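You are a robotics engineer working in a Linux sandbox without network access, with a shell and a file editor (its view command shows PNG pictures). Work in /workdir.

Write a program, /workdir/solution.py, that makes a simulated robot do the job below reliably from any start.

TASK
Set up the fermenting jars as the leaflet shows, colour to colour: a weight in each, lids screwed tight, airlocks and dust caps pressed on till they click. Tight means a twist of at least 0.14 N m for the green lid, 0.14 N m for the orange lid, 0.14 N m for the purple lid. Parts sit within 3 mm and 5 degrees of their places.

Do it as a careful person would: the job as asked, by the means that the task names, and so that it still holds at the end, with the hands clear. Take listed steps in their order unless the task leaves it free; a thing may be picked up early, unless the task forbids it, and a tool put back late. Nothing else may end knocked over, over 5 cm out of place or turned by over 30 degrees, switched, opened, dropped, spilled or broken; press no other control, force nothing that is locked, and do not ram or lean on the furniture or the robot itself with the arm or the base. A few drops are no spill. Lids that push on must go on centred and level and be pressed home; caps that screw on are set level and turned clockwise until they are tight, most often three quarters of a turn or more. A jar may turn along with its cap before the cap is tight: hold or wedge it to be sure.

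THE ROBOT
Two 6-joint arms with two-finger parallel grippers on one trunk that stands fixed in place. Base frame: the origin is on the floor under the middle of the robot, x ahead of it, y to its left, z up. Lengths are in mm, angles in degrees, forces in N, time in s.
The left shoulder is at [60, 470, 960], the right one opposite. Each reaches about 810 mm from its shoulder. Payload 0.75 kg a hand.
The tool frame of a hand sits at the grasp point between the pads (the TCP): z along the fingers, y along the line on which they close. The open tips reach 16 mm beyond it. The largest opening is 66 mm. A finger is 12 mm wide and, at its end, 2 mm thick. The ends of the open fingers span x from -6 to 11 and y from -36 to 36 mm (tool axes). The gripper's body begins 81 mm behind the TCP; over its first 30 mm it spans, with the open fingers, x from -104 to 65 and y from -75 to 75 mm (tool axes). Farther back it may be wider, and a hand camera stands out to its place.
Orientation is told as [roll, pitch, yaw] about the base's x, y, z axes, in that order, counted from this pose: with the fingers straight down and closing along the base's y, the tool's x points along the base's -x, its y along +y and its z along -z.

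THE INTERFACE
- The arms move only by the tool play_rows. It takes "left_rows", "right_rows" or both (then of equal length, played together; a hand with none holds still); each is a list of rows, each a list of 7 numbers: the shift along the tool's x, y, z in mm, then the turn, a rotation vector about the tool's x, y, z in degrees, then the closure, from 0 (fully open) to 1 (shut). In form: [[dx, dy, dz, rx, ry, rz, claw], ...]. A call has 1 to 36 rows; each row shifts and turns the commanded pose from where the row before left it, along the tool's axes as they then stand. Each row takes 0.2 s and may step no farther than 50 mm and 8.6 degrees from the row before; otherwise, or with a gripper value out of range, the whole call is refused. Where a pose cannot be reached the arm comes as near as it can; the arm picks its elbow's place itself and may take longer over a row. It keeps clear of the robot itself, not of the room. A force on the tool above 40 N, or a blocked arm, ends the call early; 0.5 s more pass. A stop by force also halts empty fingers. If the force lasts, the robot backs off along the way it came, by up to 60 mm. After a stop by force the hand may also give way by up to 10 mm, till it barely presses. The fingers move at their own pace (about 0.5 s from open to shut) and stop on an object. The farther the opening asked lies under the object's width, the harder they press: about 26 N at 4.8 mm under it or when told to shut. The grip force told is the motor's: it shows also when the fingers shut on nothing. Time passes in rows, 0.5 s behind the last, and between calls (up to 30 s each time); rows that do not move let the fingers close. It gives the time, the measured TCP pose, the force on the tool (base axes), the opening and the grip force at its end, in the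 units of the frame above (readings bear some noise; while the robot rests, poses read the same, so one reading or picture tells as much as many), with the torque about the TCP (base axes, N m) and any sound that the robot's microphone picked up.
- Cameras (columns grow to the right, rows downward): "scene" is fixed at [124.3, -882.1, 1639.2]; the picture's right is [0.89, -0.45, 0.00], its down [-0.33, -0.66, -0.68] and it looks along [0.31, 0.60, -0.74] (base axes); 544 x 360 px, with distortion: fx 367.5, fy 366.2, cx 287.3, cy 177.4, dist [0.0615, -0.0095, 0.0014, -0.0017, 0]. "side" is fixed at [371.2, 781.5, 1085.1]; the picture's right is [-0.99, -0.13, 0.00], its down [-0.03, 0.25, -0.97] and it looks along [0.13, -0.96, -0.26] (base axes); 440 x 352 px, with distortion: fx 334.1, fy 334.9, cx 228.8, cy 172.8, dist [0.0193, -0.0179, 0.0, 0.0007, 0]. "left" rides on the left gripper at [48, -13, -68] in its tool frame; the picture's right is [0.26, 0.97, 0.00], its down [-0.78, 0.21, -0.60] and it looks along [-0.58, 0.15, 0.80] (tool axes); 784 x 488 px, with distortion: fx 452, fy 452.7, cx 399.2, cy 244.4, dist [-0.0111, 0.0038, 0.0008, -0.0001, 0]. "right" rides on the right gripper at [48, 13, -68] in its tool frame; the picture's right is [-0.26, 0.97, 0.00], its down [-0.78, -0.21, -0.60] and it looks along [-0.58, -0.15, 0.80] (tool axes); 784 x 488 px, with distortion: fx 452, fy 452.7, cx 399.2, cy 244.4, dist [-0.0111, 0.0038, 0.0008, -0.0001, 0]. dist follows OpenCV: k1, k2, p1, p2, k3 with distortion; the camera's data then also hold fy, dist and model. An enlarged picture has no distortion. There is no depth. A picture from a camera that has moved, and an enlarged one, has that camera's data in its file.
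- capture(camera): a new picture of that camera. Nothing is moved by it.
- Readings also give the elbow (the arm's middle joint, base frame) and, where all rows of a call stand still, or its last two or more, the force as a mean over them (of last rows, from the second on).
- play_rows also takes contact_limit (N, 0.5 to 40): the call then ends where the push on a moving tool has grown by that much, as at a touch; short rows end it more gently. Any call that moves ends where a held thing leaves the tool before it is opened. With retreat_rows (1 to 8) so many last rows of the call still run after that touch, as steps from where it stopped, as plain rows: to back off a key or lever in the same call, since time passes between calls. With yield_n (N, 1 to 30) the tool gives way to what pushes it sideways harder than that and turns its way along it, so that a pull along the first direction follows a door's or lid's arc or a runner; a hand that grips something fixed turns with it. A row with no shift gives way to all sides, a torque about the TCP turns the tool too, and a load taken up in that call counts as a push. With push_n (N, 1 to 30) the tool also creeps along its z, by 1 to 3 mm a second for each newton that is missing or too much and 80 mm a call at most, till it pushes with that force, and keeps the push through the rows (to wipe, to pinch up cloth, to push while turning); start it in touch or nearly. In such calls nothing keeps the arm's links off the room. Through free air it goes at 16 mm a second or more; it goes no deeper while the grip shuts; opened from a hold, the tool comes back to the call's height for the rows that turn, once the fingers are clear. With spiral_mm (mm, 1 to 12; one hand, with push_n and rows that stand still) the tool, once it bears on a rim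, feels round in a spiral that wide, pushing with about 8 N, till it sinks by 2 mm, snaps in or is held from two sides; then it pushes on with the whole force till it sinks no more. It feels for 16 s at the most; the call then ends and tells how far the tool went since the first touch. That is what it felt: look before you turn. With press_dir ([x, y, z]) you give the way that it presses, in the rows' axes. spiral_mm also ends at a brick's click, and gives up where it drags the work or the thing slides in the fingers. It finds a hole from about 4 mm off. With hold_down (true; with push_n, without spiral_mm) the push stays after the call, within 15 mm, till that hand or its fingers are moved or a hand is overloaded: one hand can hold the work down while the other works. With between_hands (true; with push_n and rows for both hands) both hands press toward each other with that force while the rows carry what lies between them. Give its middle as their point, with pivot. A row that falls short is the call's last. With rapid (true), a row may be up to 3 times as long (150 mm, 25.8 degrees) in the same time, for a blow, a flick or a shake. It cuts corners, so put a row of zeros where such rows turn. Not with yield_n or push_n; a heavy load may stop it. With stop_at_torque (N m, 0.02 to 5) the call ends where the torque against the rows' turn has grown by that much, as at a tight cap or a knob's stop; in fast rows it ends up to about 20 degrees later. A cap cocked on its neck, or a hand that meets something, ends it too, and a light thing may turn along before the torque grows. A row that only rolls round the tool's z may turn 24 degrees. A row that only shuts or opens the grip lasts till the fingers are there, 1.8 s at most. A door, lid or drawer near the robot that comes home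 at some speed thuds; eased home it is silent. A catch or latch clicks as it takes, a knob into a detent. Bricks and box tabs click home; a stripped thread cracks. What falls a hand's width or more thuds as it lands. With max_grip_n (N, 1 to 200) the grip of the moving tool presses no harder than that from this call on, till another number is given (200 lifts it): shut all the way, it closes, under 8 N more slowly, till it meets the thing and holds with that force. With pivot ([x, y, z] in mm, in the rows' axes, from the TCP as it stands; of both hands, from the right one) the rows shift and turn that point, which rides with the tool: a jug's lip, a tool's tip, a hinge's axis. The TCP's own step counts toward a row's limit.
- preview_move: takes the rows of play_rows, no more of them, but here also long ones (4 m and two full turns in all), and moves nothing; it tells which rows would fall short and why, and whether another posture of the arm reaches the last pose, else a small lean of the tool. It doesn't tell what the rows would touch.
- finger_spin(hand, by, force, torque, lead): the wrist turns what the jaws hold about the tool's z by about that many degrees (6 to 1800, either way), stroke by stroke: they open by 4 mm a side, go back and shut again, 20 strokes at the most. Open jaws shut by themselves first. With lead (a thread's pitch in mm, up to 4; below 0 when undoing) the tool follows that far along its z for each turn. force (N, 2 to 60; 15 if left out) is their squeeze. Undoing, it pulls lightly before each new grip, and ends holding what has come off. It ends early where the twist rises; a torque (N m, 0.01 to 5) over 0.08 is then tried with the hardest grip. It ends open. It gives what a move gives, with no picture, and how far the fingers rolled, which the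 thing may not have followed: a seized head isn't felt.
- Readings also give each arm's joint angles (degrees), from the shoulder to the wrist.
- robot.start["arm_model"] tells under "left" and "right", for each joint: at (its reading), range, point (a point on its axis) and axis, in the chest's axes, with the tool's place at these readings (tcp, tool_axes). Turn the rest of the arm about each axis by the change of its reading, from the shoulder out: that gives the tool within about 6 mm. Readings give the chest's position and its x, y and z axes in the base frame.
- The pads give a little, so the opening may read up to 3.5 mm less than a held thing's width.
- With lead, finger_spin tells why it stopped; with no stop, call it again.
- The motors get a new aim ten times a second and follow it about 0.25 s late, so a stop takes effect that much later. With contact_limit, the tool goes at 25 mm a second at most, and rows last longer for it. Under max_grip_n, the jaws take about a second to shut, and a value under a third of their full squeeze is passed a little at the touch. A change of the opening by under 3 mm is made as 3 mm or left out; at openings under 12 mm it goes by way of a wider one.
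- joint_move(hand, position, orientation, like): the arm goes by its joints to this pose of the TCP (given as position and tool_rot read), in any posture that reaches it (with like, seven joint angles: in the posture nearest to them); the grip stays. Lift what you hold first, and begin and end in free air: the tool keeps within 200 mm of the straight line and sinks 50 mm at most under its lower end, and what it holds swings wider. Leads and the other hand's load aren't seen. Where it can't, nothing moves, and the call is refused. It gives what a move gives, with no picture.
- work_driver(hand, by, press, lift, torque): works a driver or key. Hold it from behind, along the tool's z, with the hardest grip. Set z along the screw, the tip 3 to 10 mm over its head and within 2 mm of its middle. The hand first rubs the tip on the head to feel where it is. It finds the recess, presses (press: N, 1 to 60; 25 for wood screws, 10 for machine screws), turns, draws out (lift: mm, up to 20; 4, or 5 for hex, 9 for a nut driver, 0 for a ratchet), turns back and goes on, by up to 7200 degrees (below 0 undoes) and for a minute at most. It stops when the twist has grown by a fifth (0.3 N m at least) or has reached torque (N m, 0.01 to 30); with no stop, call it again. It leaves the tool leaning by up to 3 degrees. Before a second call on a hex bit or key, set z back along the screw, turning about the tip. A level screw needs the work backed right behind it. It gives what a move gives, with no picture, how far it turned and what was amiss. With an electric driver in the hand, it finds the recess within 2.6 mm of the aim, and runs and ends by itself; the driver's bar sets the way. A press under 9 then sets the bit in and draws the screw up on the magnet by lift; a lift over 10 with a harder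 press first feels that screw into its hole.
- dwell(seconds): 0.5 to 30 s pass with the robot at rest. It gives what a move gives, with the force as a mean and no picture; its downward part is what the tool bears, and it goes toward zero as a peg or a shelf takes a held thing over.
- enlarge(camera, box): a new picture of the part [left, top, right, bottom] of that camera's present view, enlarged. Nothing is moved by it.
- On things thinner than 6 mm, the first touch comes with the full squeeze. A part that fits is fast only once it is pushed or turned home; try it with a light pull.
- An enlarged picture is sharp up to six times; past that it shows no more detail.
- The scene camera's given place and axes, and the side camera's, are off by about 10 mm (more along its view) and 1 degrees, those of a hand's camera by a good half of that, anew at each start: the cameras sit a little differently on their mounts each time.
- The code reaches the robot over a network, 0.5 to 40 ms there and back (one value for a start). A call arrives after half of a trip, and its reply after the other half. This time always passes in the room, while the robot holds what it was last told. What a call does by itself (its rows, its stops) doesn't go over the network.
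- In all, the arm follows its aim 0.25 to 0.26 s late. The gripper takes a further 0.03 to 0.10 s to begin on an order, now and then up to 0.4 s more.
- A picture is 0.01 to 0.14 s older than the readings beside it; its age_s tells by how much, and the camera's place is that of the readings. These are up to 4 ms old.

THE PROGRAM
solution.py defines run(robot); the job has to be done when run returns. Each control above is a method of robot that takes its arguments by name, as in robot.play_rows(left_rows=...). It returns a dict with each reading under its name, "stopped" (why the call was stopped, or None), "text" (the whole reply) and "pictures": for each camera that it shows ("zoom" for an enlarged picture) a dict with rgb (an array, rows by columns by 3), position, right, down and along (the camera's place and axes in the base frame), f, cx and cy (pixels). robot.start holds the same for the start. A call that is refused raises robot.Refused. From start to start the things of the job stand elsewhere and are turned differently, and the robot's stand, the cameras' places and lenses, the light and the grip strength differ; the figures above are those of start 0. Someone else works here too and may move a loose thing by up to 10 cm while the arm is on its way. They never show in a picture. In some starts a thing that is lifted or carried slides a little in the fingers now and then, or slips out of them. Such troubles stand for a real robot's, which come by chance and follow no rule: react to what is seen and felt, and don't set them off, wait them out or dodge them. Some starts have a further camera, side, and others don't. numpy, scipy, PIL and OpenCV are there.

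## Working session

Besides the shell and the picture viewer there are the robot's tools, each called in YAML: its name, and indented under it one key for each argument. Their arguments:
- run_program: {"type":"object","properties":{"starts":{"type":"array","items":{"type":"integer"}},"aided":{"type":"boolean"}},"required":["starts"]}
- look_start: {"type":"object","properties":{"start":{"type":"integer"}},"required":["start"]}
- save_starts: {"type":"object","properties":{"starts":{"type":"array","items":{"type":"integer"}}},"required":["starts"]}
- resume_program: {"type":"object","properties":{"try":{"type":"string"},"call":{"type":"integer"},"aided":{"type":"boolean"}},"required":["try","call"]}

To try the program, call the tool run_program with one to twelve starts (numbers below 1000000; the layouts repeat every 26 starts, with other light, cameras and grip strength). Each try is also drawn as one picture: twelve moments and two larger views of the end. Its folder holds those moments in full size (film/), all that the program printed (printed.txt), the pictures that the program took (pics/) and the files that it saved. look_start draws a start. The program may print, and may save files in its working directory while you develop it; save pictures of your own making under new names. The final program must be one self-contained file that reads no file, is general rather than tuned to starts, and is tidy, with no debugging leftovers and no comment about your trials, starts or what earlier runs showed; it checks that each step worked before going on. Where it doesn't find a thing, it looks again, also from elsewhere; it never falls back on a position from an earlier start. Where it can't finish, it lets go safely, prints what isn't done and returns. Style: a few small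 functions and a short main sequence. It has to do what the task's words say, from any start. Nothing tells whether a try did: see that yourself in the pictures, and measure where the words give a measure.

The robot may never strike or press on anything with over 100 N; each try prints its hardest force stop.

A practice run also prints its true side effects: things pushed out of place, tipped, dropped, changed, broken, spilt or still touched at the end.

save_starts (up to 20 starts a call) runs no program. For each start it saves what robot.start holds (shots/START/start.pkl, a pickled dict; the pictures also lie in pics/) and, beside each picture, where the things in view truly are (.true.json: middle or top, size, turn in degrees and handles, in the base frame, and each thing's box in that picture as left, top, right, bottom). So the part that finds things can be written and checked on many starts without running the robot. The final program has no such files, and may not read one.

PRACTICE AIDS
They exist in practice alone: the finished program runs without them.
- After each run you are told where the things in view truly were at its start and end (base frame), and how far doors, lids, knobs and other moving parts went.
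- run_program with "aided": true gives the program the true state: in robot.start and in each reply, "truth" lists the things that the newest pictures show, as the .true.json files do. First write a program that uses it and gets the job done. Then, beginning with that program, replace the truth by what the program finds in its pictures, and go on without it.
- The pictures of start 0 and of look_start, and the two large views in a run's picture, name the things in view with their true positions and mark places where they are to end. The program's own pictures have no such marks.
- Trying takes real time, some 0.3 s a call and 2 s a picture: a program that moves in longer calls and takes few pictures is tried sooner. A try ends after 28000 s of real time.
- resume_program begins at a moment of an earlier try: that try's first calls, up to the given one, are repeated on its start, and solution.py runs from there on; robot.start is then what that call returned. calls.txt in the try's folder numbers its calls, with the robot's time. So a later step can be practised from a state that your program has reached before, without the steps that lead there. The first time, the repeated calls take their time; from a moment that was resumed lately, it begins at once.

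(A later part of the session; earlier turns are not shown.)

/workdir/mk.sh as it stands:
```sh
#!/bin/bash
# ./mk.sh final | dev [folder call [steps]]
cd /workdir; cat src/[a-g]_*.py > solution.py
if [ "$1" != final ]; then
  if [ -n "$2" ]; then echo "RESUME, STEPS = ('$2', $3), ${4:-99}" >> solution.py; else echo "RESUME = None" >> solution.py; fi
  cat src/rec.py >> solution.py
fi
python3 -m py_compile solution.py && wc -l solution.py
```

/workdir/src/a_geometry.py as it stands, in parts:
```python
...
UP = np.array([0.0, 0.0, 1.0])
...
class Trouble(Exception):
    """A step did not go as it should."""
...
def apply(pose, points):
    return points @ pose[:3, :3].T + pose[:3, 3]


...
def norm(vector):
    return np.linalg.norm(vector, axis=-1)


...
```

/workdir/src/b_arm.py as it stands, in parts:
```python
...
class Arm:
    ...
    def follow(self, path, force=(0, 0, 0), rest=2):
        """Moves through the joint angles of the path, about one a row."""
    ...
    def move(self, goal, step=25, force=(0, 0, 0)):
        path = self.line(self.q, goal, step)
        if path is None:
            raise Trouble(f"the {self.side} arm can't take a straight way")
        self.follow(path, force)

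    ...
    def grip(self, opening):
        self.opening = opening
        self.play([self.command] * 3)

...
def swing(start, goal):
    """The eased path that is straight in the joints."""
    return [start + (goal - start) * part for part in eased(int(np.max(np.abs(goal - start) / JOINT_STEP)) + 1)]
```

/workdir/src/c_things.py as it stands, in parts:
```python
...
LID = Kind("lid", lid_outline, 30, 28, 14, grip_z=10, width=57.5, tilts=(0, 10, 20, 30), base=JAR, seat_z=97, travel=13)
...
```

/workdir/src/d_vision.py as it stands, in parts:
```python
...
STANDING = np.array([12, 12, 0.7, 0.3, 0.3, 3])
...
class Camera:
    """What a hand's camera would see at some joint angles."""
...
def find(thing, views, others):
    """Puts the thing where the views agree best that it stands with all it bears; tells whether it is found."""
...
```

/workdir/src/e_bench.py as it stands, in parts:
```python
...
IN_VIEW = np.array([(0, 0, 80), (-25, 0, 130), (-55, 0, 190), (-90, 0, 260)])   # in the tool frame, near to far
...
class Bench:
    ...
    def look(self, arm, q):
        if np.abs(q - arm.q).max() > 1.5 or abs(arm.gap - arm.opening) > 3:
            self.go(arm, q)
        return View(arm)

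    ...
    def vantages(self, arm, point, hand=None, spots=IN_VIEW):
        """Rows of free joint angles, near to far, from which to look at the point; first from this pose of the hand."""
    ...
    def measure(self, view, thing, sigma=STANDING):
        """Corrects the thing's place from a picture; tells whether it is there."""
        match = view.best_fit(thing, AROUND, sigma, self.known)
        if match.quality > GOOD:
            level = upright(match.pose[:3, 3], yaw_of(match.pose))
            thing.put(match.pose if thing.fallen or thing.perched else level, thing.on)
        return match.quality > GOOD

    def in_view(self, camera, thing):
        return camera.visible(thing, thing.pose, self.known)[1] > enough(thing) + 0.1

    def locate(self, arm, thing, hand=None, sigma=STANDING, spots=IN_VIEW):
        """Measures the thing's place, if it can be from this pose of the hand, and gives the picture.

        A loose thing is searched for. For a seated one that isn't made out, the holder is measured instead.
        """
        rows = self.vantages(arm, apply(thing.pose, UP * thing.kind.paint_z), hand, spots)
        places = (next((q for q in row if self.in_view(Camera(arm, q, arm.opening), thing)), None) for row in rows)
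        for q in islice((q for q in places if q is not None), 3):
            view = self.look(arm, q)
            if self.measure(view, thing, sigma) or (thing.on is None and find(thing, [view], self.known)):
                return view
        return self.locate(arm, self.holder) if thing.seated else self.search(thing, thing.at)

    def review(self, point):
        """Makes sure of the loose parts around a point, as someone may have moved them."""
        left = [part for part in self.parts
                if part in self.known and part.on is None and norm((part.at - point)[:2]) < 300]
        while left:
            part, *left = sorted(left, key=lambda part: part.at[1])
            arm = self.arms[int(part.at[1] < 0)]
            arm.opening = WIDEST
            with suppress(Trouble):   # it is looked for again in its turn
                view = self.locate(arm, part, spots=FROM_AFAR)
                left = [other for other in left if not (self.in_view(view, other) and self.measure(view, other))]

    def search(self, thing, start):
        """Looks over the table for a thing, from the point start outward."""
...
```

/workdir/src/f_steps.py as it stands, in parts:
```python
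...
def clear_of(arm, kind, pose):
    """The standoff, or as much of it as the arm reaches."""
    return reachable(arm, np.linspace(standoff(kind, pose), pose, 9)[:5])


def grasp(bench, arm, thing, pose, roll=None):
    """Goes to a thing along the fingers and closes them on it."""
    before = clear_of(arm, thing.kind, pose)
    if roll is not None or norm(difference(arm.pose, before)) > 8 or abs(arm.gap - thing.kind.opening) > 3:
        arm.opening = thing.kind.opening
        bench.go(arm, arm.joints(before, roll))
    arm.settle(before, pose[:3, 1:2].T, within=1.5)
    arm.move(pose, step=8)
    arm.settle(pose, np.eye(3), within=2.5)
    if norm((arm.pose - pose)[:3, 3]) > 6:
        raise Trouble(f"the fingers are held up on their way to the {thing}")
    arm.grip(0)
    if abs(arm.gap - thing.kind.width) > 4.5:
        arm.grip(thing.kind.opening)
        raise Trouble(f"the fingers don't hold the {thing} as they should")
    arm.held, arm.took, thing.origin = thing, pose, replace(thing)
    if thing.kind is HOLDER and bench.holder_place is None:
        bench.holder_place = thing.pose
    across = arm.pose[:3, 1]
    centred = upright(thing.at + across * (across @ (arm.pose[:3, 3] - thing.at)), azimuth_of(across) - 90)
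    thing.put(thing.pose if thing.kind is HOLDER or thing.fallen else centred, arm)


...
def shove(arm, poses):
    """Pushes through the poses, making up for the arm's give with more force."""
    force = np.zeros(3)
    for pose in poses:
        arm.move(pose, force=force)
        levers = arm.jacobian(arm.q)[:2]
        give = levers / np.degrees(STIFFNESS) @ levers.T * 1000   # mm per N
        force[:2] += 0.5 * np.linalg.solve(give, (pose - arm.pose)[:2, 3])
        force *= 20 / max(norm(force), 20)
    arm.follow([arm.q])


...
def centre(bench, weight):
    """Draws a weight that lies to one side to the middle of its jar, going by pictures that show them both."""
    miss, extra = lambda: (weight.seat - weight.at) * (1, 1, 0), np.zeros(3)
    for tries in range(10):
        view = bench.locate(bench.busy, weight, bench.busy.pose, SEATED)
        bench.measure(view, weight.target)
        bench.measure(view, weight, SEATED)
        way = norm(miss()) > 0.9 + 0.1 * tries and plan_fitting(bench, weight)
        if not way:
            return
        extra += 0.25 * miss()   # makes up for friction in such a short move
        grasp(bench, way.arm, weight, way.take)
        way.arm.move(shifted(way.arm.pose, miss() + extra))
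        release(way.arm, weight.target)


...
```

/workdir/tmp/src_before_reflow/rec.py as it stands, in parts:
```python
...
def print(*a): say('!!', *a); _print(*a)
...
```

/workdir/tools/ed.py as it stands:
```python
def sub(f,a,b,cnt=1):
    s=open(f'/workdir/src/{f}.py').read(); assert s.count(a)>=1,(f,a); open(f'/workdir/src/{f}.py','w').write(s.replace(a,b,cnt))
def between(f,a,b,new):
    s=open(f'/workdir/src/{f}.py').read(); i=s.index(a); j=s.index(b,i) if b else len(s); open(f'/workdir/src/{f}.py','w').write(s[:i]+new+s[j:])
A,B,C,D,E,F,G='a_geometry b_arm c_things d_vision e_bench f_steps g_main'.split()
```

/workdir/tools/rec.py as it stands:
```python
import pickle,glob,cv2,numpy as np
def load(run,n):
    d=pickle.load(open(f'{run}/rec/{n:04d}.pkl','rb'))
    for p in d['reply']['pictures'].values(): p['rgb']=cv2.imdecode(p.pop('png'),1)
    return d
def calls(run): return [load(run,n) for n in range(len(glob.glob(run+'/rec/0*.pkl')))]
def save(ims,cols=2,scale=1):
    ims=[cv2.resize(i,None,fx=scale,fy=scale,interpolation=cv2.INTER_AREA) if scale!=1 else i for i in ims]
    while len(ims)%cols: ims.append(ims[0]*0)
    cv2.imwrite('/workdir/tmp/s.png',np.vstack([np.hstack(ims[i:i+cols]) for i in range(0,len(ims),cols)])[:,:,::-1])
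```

```bash
cd /workdir && python3 - <<'E'
import sys; sys.path.insert(0,'tools')
from ed import *
between(E, '    def locate(self, arm, thing', '    def review(', '''    def sight(self, arm, thing, hand, sigma, spots):
        """The first of a few pictures in which the thing's place could be measured, or None."""
        rows = self.vantages(arm, apply(thing.pose, UP * thing.kind.paint_z), hand, spots)
        places = (next((q for q in row if self.in_view(Camera(arm, q, arm.opening), thing)), None) for row in rows)
        for q in islice((q for q in places if q is not None), 3):
            view = self.look(arm, q)
            if self.measure(view, thing, sigma) or (thing.on is None and find(thing, [view], self.known)):
                return view
        return None

    def locate(self, arm, thing, hand=None, sigma=STANDING, spots=IN_VIEW):
        """Measures the thing's place, if it can be from this pose of the hand, and gives the picture."""
        view = self.sight(arm, thing, hand, sigma, spots)
        if view is None and thing.seated:   # it may have been moved along with the holder
            self.locate(arm, self.holder)
            view = self.sight(arm, thing, None, STANDING, spots)
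        if view is None and thing.done:
            raise Trouble(f"the {thing} is no longer in its place")
        return view or self.search(thing, thing.at)

''')
sub(F, '''    arm.grip(thing.kind.opening)
    arm.move(clear_of(arm, thing.kind, arm.pose), step=12)
''', '''    arm.grip(thing.kind.opening)
    if thing.kind is LID:   # rolling frees a fingertip that is caught on its rim
        arm.follow(swing(arm.q, np.r_[arm.q[:5], arm.q[5] - np.copysign(18, arm.q[5])]))
    arm.move(clear_of(arm, thing.kind, arm.pose), step=12)
''')
E
grep -n "def between" -A8 tools/ed.py; sed -n '/def sight/,/def review/p' src/e_bench.py; awk '{print $1,$2,$4}' runs/034_start188/calls.txt | grep capture | tr '\n' ';' | sed 's/ capture//g'; ls runs/034_start188/pics | head -200 | tr '\n' ' ' | cut -c1-1500
```

```text
3:def between(f,a,b,new):
4-    s=open(f'/workdir/src/{f}.py').read(); i=s.index(a); j=s.index(b,i) if b else len(s); open(f'/workdir/src/{f}.py','w').write(s[:i]+new+s[j:])
5-A,B,C,D,E,F,G='a_geometry b_arm c_things d_vision e_bench f_steps g_main'.split()
    def sight(self, arm, thing, hand, sigma, spots):
        """The first of a few pictures in which the thing's place could be measured, or None."""
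        rows = self.vantages(arm, apply(thing.pose, UP * thing.kind.paint_z), hand, spots)
        places = (next((q for q in row if self.in_view(Camera(arm, q, arm.opening), thing)), None) for row in rows)
        for q in islice((q for q in places if q is not None), 3):
            view = self.look(arm, q)
            if self.measure(view, thing, sigma) or (thing.on is None and find(thing, [view], self.known)):
                return view
        return None

    def locate(self, arm, thing, hand=None, sigma=STANDING, spots=IN_VIEW):
        """Measures the thing's place, if it can be from this pose of the hand, and gives the picture."""
        view = self.sight(arm, thing, hand, sigma, spots)
        if view is None and thing.seated:   # it may have been moved along with the holder
            self.locate(arm, self.holder)
            view = self.sight(arm, thing, None, STANDING, spots)
        if view is None and thing.done:
            raise Trouble(f"the {thing} is no longer in its place")
        return view or self.search(thing, thing.at)

    def review(self, point):
5 8.7;8 15.7;11 22.0;14 28.4;17 32.6;20 36.7;23 40.1;26 43.2;31 53.9;34 58.1;37 61.5;40 64.9;43 68.4;46 72.6;49 75.8;52 79.9;57 119.6;63 128.8;74 147.0;80 155.3;89 169.1;95 178.2;106 197.0;109 202.5;114 210.7;117 213.5;120 216.4;125 226.4;141 256.8;146 269.4;149 274.7;157 290.4;170 308.2;173 312.4;176 317.9;184 333.0;191 342.9;194 347.2;197 351.6;205 366.9;214 379.6;219 391.0;222 396.9;228 408.6;235 419.3;236 419.4;239 424.5;242 430.5;249 443.0;256 452.2;257 452.3;264 461.8;267 466.4;270 472.2;276 482.7;283 492.3;284 492.5;291 501.2;294 507.7;297 515.2;303 529.2;354 633.5;357 640.0;360 646.2;366 659.0;411 750.0;414 755.9;417 760.4;423 770.8;471 867.8;474 875.3;477 884.7;485 902.2;497 921.7;500 928.1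;506 943.2;521 966.2;524 972.7;533 991.7;547 1018.2;550 1026.8;557 1042.7;570 1064.2;573 1071.1;580 1085.1;591 1102.1;594 1107.3;601 1120.7;613 1135.3;630 1164.9;650 1203.4;667 1235.0;684 1264.8;000_left.json 000_left.png 000_right.json 000_right.png 000_scene.json 000_scene.png 000_side.json 000_side.png 006_right.json 006_right.png 010_right.json 010_right.png 014_right.json 014_right.png 018_right.json 018_right.png 021_right.json 021_right.png 025_right.json 025_right.png 029_right.json 029_right.png 032_right.json 032_right.png 039_left.json 039_left.png 042_left.json 042_left.png 046_left.json 046_left.png 049_left.json 049_left.png 053_left.json 053_left.png 056_left.json 056_left.png 060_left.json 060_left.png 064_left.json 064_left.png 070_right.json 070_right.png 078_right.json 078_right.png 091_left.json 091_left.png 098_left.json 098_left.png 108_left.json 108_left.png 115_left.json 115_left.png 128_right.json 128_right.png 132_right.json 132_right.png 137_left.json 137_left.png 141_left.json 141_left.png 144_left.json 144_left.png 150_right.json 150_right.png 168_right.json 168_right.png 174_left.json 174_left.png 177_left.json 177_left.png 186_left.json 186_left.png 200_left.json 200_left.png 204_left.json 204_left.png 207_left.json 207_left.png 216_left.json 216_left.png 223_left.json 223_left.png 226_left.json 226_left.png 230_left.json 230_left.png 238_left.json 238_left.png 248_left.json 248_left.png 254_right.json 254_right.png 257_right.json 257_right.png 263_right.json 263_right.png 271_right.json 271_right.png 272_right.json 272_right.png 275_right.json 275_right.png 278_right.json 278_right.png 286_right.json 286_right.png 293_right.json 293_ri
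```

```bash
cd /workdir && ./mk.sh final && cp solution.py bak/final_039.py && cat > solution.py <<'E'
import numpy as np
from contextlib import suppress
np.set_printoptions(precision=1, suppress=True, linewidth=200)
def run(robot):
    T = []
    for c in ('right', 'left', 'scene', 'side'):
        with suppress(Exception):
            T += robot.capture(camera=c)['truth']
    W = {tuple(t['centre']): t for t in T if t['name'] == 'pickle weight'}
    J = {t['name']: t for t in T if t['name'].endswith(' jar')}
    for n, j in sorted(J.items()):
        c = np.array(j['centre'], float)
        w = [np.array(w) - c for w in W if np.linalg.norm(np.array(w)[:2] - c[:2]) < 20]
        print(n, c, 'yaw', j.get('yaw'), 'tilt', j.get('tilt'), 'weight', w[:1])
E
```

```text
1646 solution.py
```

resume_program:
  try: "034_start188"
  call: 291
  aided: true

```text
start 188: the program ran to its end; ended at 501 s after 4 calls; force stops 0; side effects: none; picture: runs/039_start188/film.png
truly, at the start (base frame, mm): jar holder middle [631.0, -133.0, 755.0], turned -75.0 degrees; cabbage jar middle [683.0, 229.0, 795.0], turned -107.0 degrees; pickle weight middle [476.0, -60.0, 753.0], turned -81.0 degrees; carrot jar middle [572.0, 193.0, 795.0], turned -74.0 degrees; pickle weight middle [466.0, -154.0, 753.0], turned -88.0 degrees; beetroot jar middle [669.0, 103.0, 795.0], turned -71.0 degrees; pickle weight middle [469.0, -261.0, 753.0], turned -88.0 degrees; green lid middle [384.0, -423.0, 754.0], turned -88.0 degrees; green airlock middle [762.0, -439.0, 782.0], turned -111.0 degrees; green dust cap middle [350.0, 170.0, 749.0], turned -71.0 degrees; orange lid middle [564.0, -375.0, 754.0], turned -110.0 degrees; orange airlock middle [739.0,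 -500.0, 782.0], turned -111.0 degrees; orange dust cap middle [364.0, 4.0, 749.0], turned -94.0 degrees; purple lid middle [348.0, -249.0, 754.0], turned -70.0 degrees; purple airlock middle [785.0, -378.0, 782.0], turned -111.0 degrees; purple dust cap middle [392.0, 73.0, 749.0], turned -120.0 degrees
truly, at the end (base frame, mm): jar holder middle [364.0, -81.0, 755.0], turned -90.0 degrees; cabbage jar middle [363.0, 14.0, 801.0], turned -162.0 degrees; pickle weight middle [364.0, -81.0, 841.0], turned -94.0 degrees; carrot jar middle [364.0, -81.0, 801.0], turned -88.0 degrees; pickle weight middle [365.0, -177.0, 841.0], turned -101.0 degrees; beetroot jar middle [365.0, -176.0, 801.0], turned -124.0 degrees; pickle weight middle [362.0, 14.0, 841.0], turned -57.0 degrees; green lid middle [384.0, -423.0, 754.0], turned -88.0 degrees; green airlock middle [762.0, -439.0, 782.0], turned -111.0 degrees; green dust cap middle [350.0, 170.0, 749.0], turned -71.0 degrees; orange lid middle [564.0, -375.0, 754.0], turned -110.0 degrees; orange airlock middle [739.0, -500.0, 782.0], turned -111.0 degrees; orange dust cap middle [456.0, 66.0, 749.0], turned -83.0 degrees; purple lid middle [354.0, -293.0, 754.0], turned -76.0 degrees; purple airlock middle [785.0, -378.0, 782.0], turned -111.0 degrees; finial middle [465.0, 420.0, 753.0], turned -90.0 degrees
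beetroot jar [ 365. -176.  801.] yaw -124.0 tilt 0 weight [array([ 0., -1., 40.])]
cabbage jar [363.  14. 801.] yaw -162.0 tilt 0 weight [array([-1.,  0., 40.])]
carrot jar [364. -81. 801.] yaw -88.0 tilt 0 weight [array([ 0.,  0., 40.])]
```

resume_program:
  try: "034_start188"
  call: 471
  aided: true

```text
start 188: the program ran to its end; ended at 868 s after 4 calls; force stops 0; side effects: none; picture: runs/040_start188/film.png
truly, at the start (base frame, mm): jar holder middle [631.0, -133.0, 755.0], turned -75.0 degrees; cabbage jar middle [683.0, 229.0, 795.0], turned -107.0 degrees; pickle weight middle [476.0, -60.0, 753.0], turned -81.0 degrees; carrot jar middle [572.0, 193.0, 795.0], turned -74.0 degrees; pickle weight middle [466.0, -154.0, 753.0], turned -88.0 degrees; beetroot jar middle [669.0, 103.0, 795.0], turned -71.0 degrees; pickle weight middle [469.0, -261.0, 753.0], turned -88.0 degrees; green lid middle [384.0, -423.0, 754.0], turned -88.0 degrees; green airlock middle [762.0, -439.0, 782.0], turned -111.0 degrees; green dust cap middle [350.0, 170.0, 749.0], turned -71.0 degrees; orange lid middle [564.0, -375.0, 754.0], turned -110.0 degrees; orange airlock middle [739.0, -500.0, 782.0], turned -111.0 degrees; orange dust cap middle [364.0, 4.0, 749.0], turned -94.0 degrees; purple lid middle [348.0, -249.0, 754.0], turned -70.0 degrees; purple airlock middle [785.0, -378.0, 782.0], turned -111.0 degrees; purple dust cap middle [392.0, 73.0, 749.0], turned -120.0 degrees
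truly, at the end (base frame, mm): jar holder middle [364.0, -81.0, 755.0], turned -90.0 degrees; cabbage jar middle [365.0, 13.0, 801.0], turned 176.0 degrees; carrot jar middle [363.0, -81.0, 801.0], turned -94.0 degrees; pickle weight middle [363.0, -178.0, 841.0], turned -116.0 degrees; beetroot jar middle [364.0, -176.0, 801.0], turned -138.0 degrees; green lid middle [365.0, 13.0, 857.0], turned 120.0 degrees; green airlock middle [762.0, -439.0, 782.0], turned -111.0 degrees; green dust cap middle [350.0, 170.0, 749.0], turned -71.0 degrees; orange lid middle [363.0, -81.0, 857.0], turned 105.0 degrees; orange airlock middle [739.0, -500.0, 782.0], turned -111.0 degrees; orange dust cap middle [456.0, 66.0, 749.0], turned -83.0 degrees; purple lid middle [364.0, -176.0, 857.0], turned 102.0 degrees; purple airlock middle [785.0, -378.0, 782.0], turned -111.0 degrees; finial middle [465.0, 420.0, 753.0], turned -90.0 degrees; spreader sieve middle [465.0, 500.0, 756.0], turned -90.0 degrees; finial middle [535.0, 395.0, 753.0], turned -90.0 degrees
beetroot jar [ 364. -176.  801.] yaw -138.0 tilt 0 weight [array([-1., -2., 40.])]
cabbage jar [365.  13. 801.] yaw 176.0 tilt 0 weight [array([-1.,  1., 40.])]
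carrot jar [363. -81. 801.] yaw -94.0 tilt 0 weight [array([ 1.,  0., 40.])]
```

resume_program:
  try: "034_start188"
  call: 613
  aided: true

```text
start 188: the program ran to its end; ended at 1136 s after 4 calls; force stops 0; side effects: none; picture: runs/041_start188/film.png
truly, at the start (base frame, mm): jar holder middle [631.0, -133.0, 755.0], turned -75.0 degrees; cabbage jar middle [683.0, 229.0, 795.0], turned -107.0 degrees; pickle weight middle [476.0, -60.0, 753.0], turned -81.0 degrees; carrot jar middle [572.0, 193.0, 795.0], turned -74.0 degrees; pickle weight middle [466.0, -154.0, 753.0], turned -88.0 degrees; beetroot jar middle [669.0, 103.0, 795.0], turned -71.0 degrees; pickle weight middle [469.0, -261.0, 753.0], turned -88.0 degrees; green lid middle [384.0, -423.0, 754.0], turned -88.0 degrees; green airlock middle [762.0, -439.0, 782.0], turned -111.0 degrees; green dust cap middle [350.0, 170.0, 749.0], turned -71.0 degrees; orange lid middle [564.0, -375.0, 754.0], turned -110.0 degrees; orange airlock middle [739.0, -500.0, 782.0], turned -111.0 degrees; orange dust cap middle [364.0, 4.0, 749.0], turned -94.0 degrees; purple lid middle [348.0, -249.0, 754.0], turned -70.0 degrees; purple airlock middle [785.0, -378.0, 782.0], turned -111.0 degrees; purple dust cap middle [392.0, 73.0, 749.0], turned -120.0 degrees
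truly, at the end (base frame, mm): jar holder middle [364.0, -81.0, 755.0], turned -90.0 degrees; cabbage jar middle [365.0, 13.0, 801.0], turned 176.0 degrees; pickle weight middle [364.0, -81.0, 841.0], turned -100.0 degrees; carrot jar middle [363.0, -81.0, 801.0], turned -94.0 degrees; pickle weight middle [363.0, -178.0, 841.0], turned -116.0 degrees; beetroot jar middle [364.0, -176.0, 801.0], turned -139.0 degrees; green lid middle [365.0, 13.0, 857.0], turned 120.0 degrees; green airlock middle [365.0, 13.0, 893.0], turned -57.0 degrees; green dust cap middle [365.0, 13.0, 925.0], turned -42.0 degrees; orange lid middle [363.0, -81.0, 857.0], turned 105.0 degrees; orange airlock middle [363.0, -81.0, 893.0], turned -58.0 degrees; orange dust cap middle [363.0, -81.0, 925.0], turned -38.0 degrees; purple lid middle [364.0, -176.0, 857.0], turned 102.0 degrees; purple airlock middle [364.0, -176.0, 893.0], turned -94.0 degrees; purple dust cap middle [364.0, -176.0, 925.0], turned -75.0 degrees
beetroot jar [ 364. -176.  801.] yaw -139.0 tilt 0 weight [array([-1., -2., 40.])]
cabbage jar [365.  13. 801.] yaw 176.0 tilt 0 weight []
carrot jar [363. -81. 801.] yaw -94.0 tilt 0 weight [array([ 1.,  0., 40.])]
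```

```bash
cd /workdir && cp bak/final_039.py solution.py; ls runs/034_start188/pics | tail -12; ls runs/041_start188/pics runs/041_start188/film
```

```text
655_left.json
655_left.png
667_left.json
667_left.png
685_left.json
685_left.png
705_right.json
705_right.png
723_right.json
723_right.png
740_right.json
740_right.png
runs/041_start188/film:
00_868s.png
01_915s.png
02_915s.png
03_965s.png
04_1017s.png
05_1017s.png
06_1071s.png
07_1071s.png
08_1128s.png
09_1135s.png
10_1135s.png
11_1136s.png

runs/041_start188/pics:
672_left.json
672_left.png
673_right.json
673_right.png
674_left.json
674_left.png
675_scene.json
675_scene.png
676_side.json
676_side.png
```

View /workdir/runs/034_start188/pics/740_right.png

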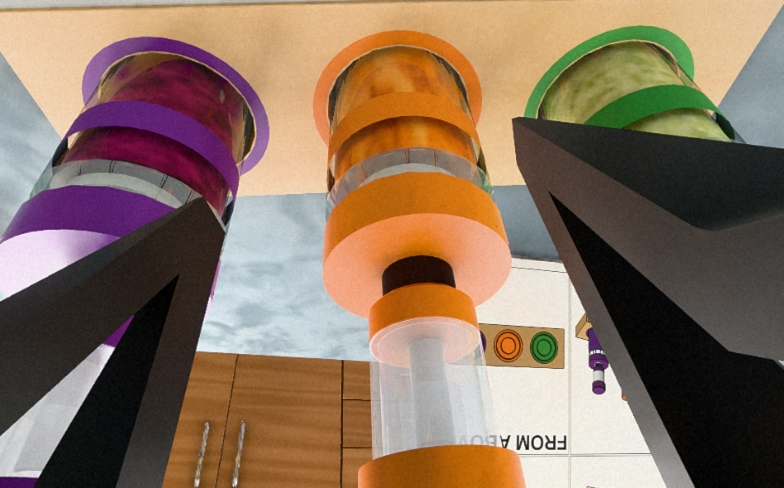

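```bash
cd /workdir && ls runs/032_start172/ runs/028_start145 | head -30; grep -n "slide_back" -A60 runs/032_start174/log.txt | cut -c1-170 | head -80
```

```text
runs/028_start145:
calls.txt
film
film.png
log.txt
moves.pkl
pics
printed.txt
rec
solution.py
truth.pkl

runs/032_start172/:
calls.txt
film
film.png
log.txt
moves.pkl
pics
printed.txt
rec
solution.py
552:== slide_back  call 633 t1141 real1719
553-  #634 1142s l follow p[294.2  56.  997.5] e[-0.1  0.2 -0.  -0.  -0.1  0.1] n4 F2 Mz0.04 g58.4  
554- #636 SEE holder q1.00 at[369.7 -78.3 739.8] d[-0.5  0.2  0.2]  
555-  #637 1147s l follow p[ 300.3  329.5 1020.2] e[ 0.3 -0.5  0.2 -0.1 -0.1  0.1] n12 F2 Mz-0.01 g58.4  
556-  #639 1155s r follow p[ 365.1 -249.6  796.4] e[-2.1 -0.3 -2.4 -0.1  0.4  0.3] n24 F2 Mz0.07 g65.7  
557-  #641 1158s r follow p[ 366.9 -249.4  768.7] e[-0.2 -0.2 -0.1 -0.  -0.1 -0. ] n5 F4 Mz0.1 g65.7  
558-  #642 1159s r follow p[ 366.6 -241.2  768.1] e[-0.7  0.1 -0.7 -0.1  0.3  0.1] n1 F3 Mz0.13 g65.7  
559-  #643 1160s r follow p[ 370.7 -241.3  766.7] e[  3.3 -10.4  -2.2  -0.7   0.1  -0.7] n1 f[0.2 0.1 0. ] F4 Mz0.49 g65.7  
560-  #644 1161s r follow p[ 368.  -221.6  768.4] e[ 0.4 -1.1 -0.4 -0.4  0.1 -0.2] n1 f[1.1 2.6 0. ] F2 Mz0.25 g65.7  
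561-  #645 1162s r follow p[ 368.1 -210.5  768.3] e[ 0.4 -0.3 -0.5 -0.2  0.1 -0.3] n1 f[1.2 2.8 0. ] F4 Mz0.24 g65.7  
562-  #646 1163s r follow p[ 368.1 -199.9  768. ] e[ 0.3 -0.1 -0.8 -0.2 -0.  -0.2] n1 f[1.1 2.8 0. ] F3 Mz0.21 g65.7  
563-  #647 1164s r follow p[ 367.9 -189.7  767.7] e[-0.1 -0.3 -1.1 -0.4 -0.1 -0.2] n1 f[1.  2.8 0. ] F3 Mz0.22 g65.7  
564-  #648 1165s r follow p[ 368.4 -179.4  767.2] e[ 0.2 -0.4 -1.7 -0.3 -0.  -0.2] n1 f[1.1 2.9 0. ] F3 Mz0.12 g65.7  
565-  #649 1166s r follow p[ 368.1 -179.7  767. ] e[-0.3 -0.2 -0.2 -0.1  0.1  0.1] n1 F-1 Mz0.07 g65.7  
566-  #650 1168s r follow p[ 367.7 -196.8  785.2] e[-0.1  0.4  0.4 -0.  -0.  -0.1] n4 F-6 Mz-0.04 g65.7  
567-  #651 1176s r follow p[ 284.  -143.2  998.5] e[ 0.5  0.1  0.9  0.1  0.  -0.2] n26 F-5 Mz0.04 g65.7  
568- #653 SEE holder q1.00 at[370.2 -17.5 739.4] d[-0.4 -1.4 -0.4]  
569-  #654 1183s r follow p[301.8 -15.5 798.6] e[0.1 0.7 0.2 0.1 0.1 0.2] n23 F3 Mz-0.05 g65.7  
570-  #656 1186s r follow p[301.7 -16.7 768.7] e[ 0.  -0.5  0.3  0.1  0.  -0.1] n5 F3 Mz0.01 g65.7  
571-  #657 1187s r follow p[310.2 -17.2 768.5] e[ 0.4 -0.9  0.1 -0.   0.1  0. ] n1 F3 Mz-0.08 g65.7  
572-  #658 1188s r follow p[310.5 -11.7 767.4] e[-11.2   4.   -1.   -0.    0.4   0.8] n1 f[0.1 0.3 0. ] F4 Mz-0.03 g65.7  
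573-  #659 1189s r follow p[327.6 -11.8 769.2] e[-6.1  3.5  0.8  0.2  0.2  0.8] n1 f[1.5 0.8 0. ] F3 Mz-0.11 g65.7  
574-  #660 1190s r follow p[342.3 -13.6 768. ] e[-3.4  1.5 -0.4  0.1  0.4  0. ] n1 f[2.1 0.8 0. ] F3 Mz-0.16 g65.7  
575-  #661 1192s r follow p[356.3 -14.3 768.1] e[-1.4  0.7 -0.3 -0.   0.2  0.2] n1 f[2.5 0.9 0. ] F4 Mz0.06 g65.7  
576-  #662 1193s r follow p[368.2 -14.7 768.3] e[-1.5  0.5 -0.1  0.5  0.4 -0.2] n1 f[2.6 0.9 0. ] F3 Mz0.1 g65.7  
577-  #663 1194s r follow p[381.  -14.7 768.7] e[-0.7  0.8  0.2  0.5  0.2  0.1] n1 f[2.9 1.1 0. ] F1 Mz-0.04 g65.7  
578-  #664 1195s r follow p[392.8 -15.5 767.8] e[-0.9  0.5 -0.6  0.3  0.4  0.1] n1 f[2.9 1.  0. ] F3 Mz0.16 g65.7  
579-  #665 1196s r follow p[392.5 -16.  767.6] e[-0.3 -0.5 -0.2 -0.1  0.1 -0.1] n1 F-1 Mz0.08 g65.7  
580-  #666 1198s r follow p[374.4 -14.9 783.9] e[-0.8 -1.1 -1.5 -0.3  0.2 -0.1] n4 F-4 Mz0.14 g65.7  
581-  #667 1204s r follow p[ 351.  -139.5  996.2] e[-0.7 -0.2 -1.  -0.3  0.1  0.3] n21 F-1 Mz-0.07 g65.7  
582- #669 SEE holder q1.00 at[452.5 -21.5 739.2] d[-1.2  2.1 -0.2]  
583-  #670 1212s r follow p[384.  -12.7 798.7] e[-0.6  0.3  0.5  0.3  0.2  0.1] n22 F3 Mz-0.04 g65.7  
584-  #672 1214s r follow p[384.4 -12.4 769. ] e[-0.2  0.6  0.8  0.   0.2  0.3] n5 F4 Mz-0.06 g65.7  
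585-  #673 1215s r follow p[392.9 -13.6 769.1] e[ 0.4  0.4  0.9 -0.   0.   0.2] n1 F4 Mz-0.01 g65.7  
586-  #674 1216s r follow p[393.4  -9.4 766.2] e[-9.8  5.1 -2.   0.   0.5  0.8] n1 f[-0.2 -0.2  0. ] F4 Mz-0.07 g65.7  
587-  #675 1218s r follow p[404.4  -9.3 766.7] e[-9.6  6.  -1.5  0.1  0.5  1.2] n1 f[1.  0.2 0. ] F3 Mz0.02 g65.7  
588-  #676 1219s r follow p[423.5 -15.8 767.1] e[-1.2  0.4 -1.1  0.4  0.5 -0.1] n1 f[2.  0.3 0. ] F3 Mz0.06 g65.7  
589-  #677 1220s r follow p[427.3 -10.7 766.7] e[-8.1  6.5 -1.6  0.4  0.3  1.1] n1 f[2.3 0.4 0. ] F3 Mz0.09 g65.7  
590-  #678 1221s r follow p[452.1 -24.3 767.5] e[ 6.1 -5.9 -0.7  0.1  0.5 -0.7] n1 f[2.9 0.2 0. ] F3 Mz0.11 g65.7  
591-  #679 1222s r follow p[453.8 -17.2 767.6] e[-3.   2.5 -0.6  0.2  0.2  0.1] n1 f[2.5 0.6 0. ] F4 Mz0.01 g65.7  
592-  #680 1223s r follow p[467.8 -22.6 767.7] e[ 0.4 -1.5 -0.6  0.3  0.4 -0.1] n1 f[2.8 0.5 0. ] F3 Mz-0.05 g65.7  
593-  #681 1224s r follow p[476.1 -21.6 767.6] e[-2.   1.2 -0.6  0.5  0.5 -0. ] n1 f[3.  0.9 0. ] F3 Mz0.03 g65.7  
594-  #682 1225s r follow p[475.9 -21.1 767.4] e[-0.2  0.5 -0.2  0.1  0.1  0.1] n1 F-2 Mz0.04 g65.7  
595-  #683 1227s r follow p[458.8 -17.1 784.7] e[-0.1  0.1 -0.6  0.1 -0.1 -0.1] n4 F-4 Mz0.17 g65.7  
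596-  #684 1233s r follow p[ 422.4 -140.5  995.8] e[-0.4 -0.2 -1.2 -0.4  0.2  0. ] n20 F0 Mz-0.05 g65.7  
597- #686 SEE holder q1.00 at[534.8 -34.3 739.5] d[-2.2  2.3  0.2]  
598-  #687 1238s r follow p[ 330.2 -449.5  999.4] e[ 0.2  0.5 -0.6  0.2 -0.   0.3] n15 F0 Mz-0.1 g65.7  
599-  #689 1245s l follow p[467.1 -18.8 799. ] e[-1.  -0.1  0.5  0.   0.1 -0. ] n25 F4 Mz0.06 g66.0  
600-  #691 1248s l follow p[467.8 -19.6 770. ] e[-0.3 -0.9  1.6 -0.4 -0.2  0.1] n5 F4 Mz0.03 g66.0  
601-  #692 1249s l follow p[475.8 -20.8 768. ] e[-0.  -0.3 -0.4 -0.  -0.  -0. ] n1 F4 Mz-0.03 g66.0  
602-  #693 1250s l follow p[475.5 -27.1 763.3] e[-11.4  -4.7  -5.2   0.    0.7  -0.5] n1 f[-0.1  0.1  0. ] F4 Mz0.27 g66.0  
603-  #694 1251s l follow p[493.6 -27.2 766.5] e[-4.4 -2.9 -1.9 -0.3  0.5 -0.3] n1 f[ 2.1 -1.5  0. ] F5 Mz0.15 g66.0  
604-  #695 1252s l follow p[507.4 -28.  767.4] e[-1.6 -1.5 -1.1 -0.1  0.3  0. ] n1 f[ 2.7 -1.8  0. ] F4 Mz0.07 g66.0  
605-  #696 1253s l follow p[516.7 -32.  767.4] e[-3.3 -3.2 -1.  -0.5  0.4 -0.2] n1 f[ 2.8 -1.7  0. ] F4 Mz0.3 g66.0  
606-  #697 1254s l follow p[531.6 -28.9 765.9] e[ 0.6  2.2 -2.6 -0.2  0.5  0.5] n1 f[ 2.9 -1.6  0. ] F4 Mz0.08 g66.0  
607-  #698 1255s l follow p[541.8 -33.7 767.7] e[-0.2  0.  -0.8 -0.3  0.1  0.2] n1 f[ 3.5 -2.2  0. ] F4 Mz0.15 g66.0  
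608-  #699 1256s l follow p[551.7 -35.6 768.1] e[-1.1  0.8 -0.3 -0.1  0.5  0.3] n1 f[ 3.5 -2.3  0. ] F5 Mz0.17 g66.0  
609-  #700 1258s l follow p[564.3 -38.  768.9] e[ 0.6  1.3  0.5 -0.1  0.1  0.4] n1 f[ 4.3 -3.   0. ] F5 Mz0.17 g66.0  
610-  #701 1259s l follow p[564.1 -37.8 768.7] e[-0.2  0.3 -0.2  0.1  0.1  0.2] n1 F-2 Mz-0.03 g66.0  
611-  #702 1260s l follow p[545.3 -31.3 783.9] e[-0.7  0.3 -0.9  0.   0.  -0.2] n4 F-6 Mz-0.01 g66.0  
612-  #703 1265s l follow p[557.8  -0.2 871.2] e[ 0.  -0.2  1.7 -0.1 -0.2  0.1] n13 F-4 Mz0.07 g66.0  
```

```bash
cd /workdir && python3 - <<'E'
import sys; sys.path.insert(0,'tools')
from ed import *
sub(F, '''    """Pushes through the poses, making up for the arm's give with more force."""''', '''    """Pushes slowly through the poses, making up for the arm's give with more force."""''')
sub(F, "        arm.move(pose, force=force)\n        levers", "        arm.move(pose, step=4, force=force)\n        levers")
sub(F, "way = norm(miss()) > 0.9 + 0.1 * tries", "way = norm(miss()) > 0.7 + 0.1 * tries")
E
grep -n "def line" -A12 src/b_arm.py | head -14; ./mk.sh final; cat tools/simall.sh; time timeout 570 bash tools/simall.sh 2>&1 | tail -30
```

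```text
152:    def line(self, start, goal, step=25):
153-        """The eased straight path from the joint angles start to the pose goal, or None."""
154-        begin = self.tool(start)
155-        way = difference(goal, begin)
156-        count = int(max(norm(way[:3]) / step, norm(way[3:]) / min(6, step / 3))) + 1
157-        path = [start]
158-        for part in eased(count):
159-            path.append(self.joints(nudged(begin, way * part), path[-1], reach=605.5))
160-            if path[-1] is None or np.abs(path[-1] - path[-2]).max() > 25:
161-                return None
162-        return path[1:]
163-
164-    def ascent(self, start, height):
1646 solution.py
cd /workdir; (python3 tools/sim.py $(seq 0 12) > tmp/a.txt 2>&1 &  python3 tools/sim.py $(seq 13 25) > tmp/b.txt 2>&1; wait); cat tmp/a.txt tmp/b.txt
0 ok 20s {'calls': 333, 'rows': 2817, 'pics': 72} ['park ww 42', 'park pd 21', 'park od 100', 'holder w16 right']
1 ok 18s {'calls': 353, 'rows': 2852, 'pics': 76} ['park ww 21', 'park ww 20', 'park ww 34', 'park pl 28', 'holder w16 right', 'weight for the green jar by left']
2 ok 16s {'calls': 331, 'rows': 2787, 'pics': 72} ['park pd 69', 'park od 48', 'holder w16 right']
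3 ok 20s {'calls': 343, 'rows': 2824, 'pics': 74} ['park ww 24', 'park ww 32', 'park od 54', 'holder w16 right']
4 ok 17s {'calls': 346, 'rows': 2807, 'pics': 75} ['park ww 125', 'park pl 36', 'park od 67', 'holder w16 right']
5 ok 17s {'calls': 326, 'rows': 2707, 'pics': 72} ['park ww 37', 'park od 108', 'holder w16 right']
6 ok 14s {'calls': 348, 'rows': 2938, 'pics': 72} ['park pl 42', 'park pd 38', 'park od 115', 'holder w33 right']
7 ok 17s {'calls': 339, 'rows': 2929, 'pics': 75} ['park ww 31', 'park ww 40', 'park od 110', 'holder w16 right']
8 ok 12s {'calls': 335, 'rows': 2838, 'pics': 72} ['park ww 63', 'park pl 36', 'park od 176', 'holder w16 right', 'weight for the green jar by left']
9 ok 16s {'calls': 319, 'rows': 2749, 'pics': 70} ['park pl 60', 'holder w16 right', 'weight for the green jar by left']
10 ok 18s {'calls': 311, 'rows': 2714, 'pics': 69} ['park ww 44', 'holder w16 right', 'weight for the green jar by left']
11 ok 22s {'calls': 348, 'rows': 2879, 'pics': 74} ['park ww 93', 'park pd 55', 'park od 90', 'holder w16 right']
12 ok 15s {'calls': 307, 'rows': 2628, 'pics': 69} ['park ww 133', 'holder w16 right', 'weight for the green jar by left']
13 ok 16s {'calls': 341, 'rows': 2764, 'pics': 73} ['park ww 30', 'park pl 37', 'park od 86', 'holder w16 right']
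14 ok 20s {'calls': 318, 'rows': 2615, 'pics': 71} ['park ww 25', 'park pl 72', 'holder w33 right', 'weight for the green jar by left']
15 ok 20s {'calls': 345, 'rows': 2930, 'pics': 74} ['park ww 40', 'park od 57', 'park gd 36', 'holder w16 right']
16 ok 24s {'calls': 360, 'rows': 3015, 'pics': 77} ['park ww 21', 'park ww 17', 'park pd 72', 'park od 24', 'holder w33 right']
17 ok 18s {'calls': 348, 'rows': 2897, 'pics': 74} ['park ww 17', 'park pd 25', 'park gd 16', 'holder w16 right']
18 ok 17s {'calls': 345, 'rows': 2857, 'pics': 74} ['park ww 15', 'park ww 42', 'park pl 77', 'holder w16 right', 'weight for the green jar by left']
19 ok 20s {'calls': 329, 'rows': 2800, 'pics': 73} ['park ww 85', 'park od 32', 'holder w16 right']
20 ok 15s {'calls': 338, 'rows': 2788, 'pics': 73} ['park ww 38', 'park ww 17', 'park pl 96', 'holder w16 right', 'weight for the green jar by left']
21 ok 16s {'calls': 328, 'rows': 2814, 'pics': 73} ['park pd 50', 'park od 133', 'holder w16 right']
22 ok 21s {'calls': 345, 'rows': 2875, 'pics': 74} ['park ww 12', 'park pd 12', 'park od 127', 'holder w16 right']
23 ok 18s {'calls': 333, 'rows': 2826, 'pics': 72} ['park ww 66', 'park pl 123', 'holder w16 right']
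24 ok 15s {'calls': 345, 'rows': 2803, 'pics': 75} ['park ww 21', 'park ww 31', 'park pd 152', 'park od 28', 'holder w16 right']
25 ok 16s {'calls': 364, 'rows': 2917, 'pics': 78} ['park ww 19', 'park ww 20', 'park ww 30', 'park od 32', 'park gd 18', 'holder w16 right']
real	3m57.:00s
user	7m33.061s
sys	0m1.829s
```

```bash
cd /workdir && python3 - <<'E'
import sys; sys.path.insert(0,'tools')
from ed import *
sub(F, "    if thing.kind is LID:   # rolling frees", "    if thing.kind is LID and on:   # rolling frees")
E
./mk.sh final; python3 tools/sim.py 4 | tail -2; cp solution.py bak/final_042.py
```

```text
1646 solution.py
4 ok 14s {'calls': 345, 'rows': 2801, 'pics': 75} ['park ww 125', 'park pl 36', 'park od 67', 'holder w16 right']
```

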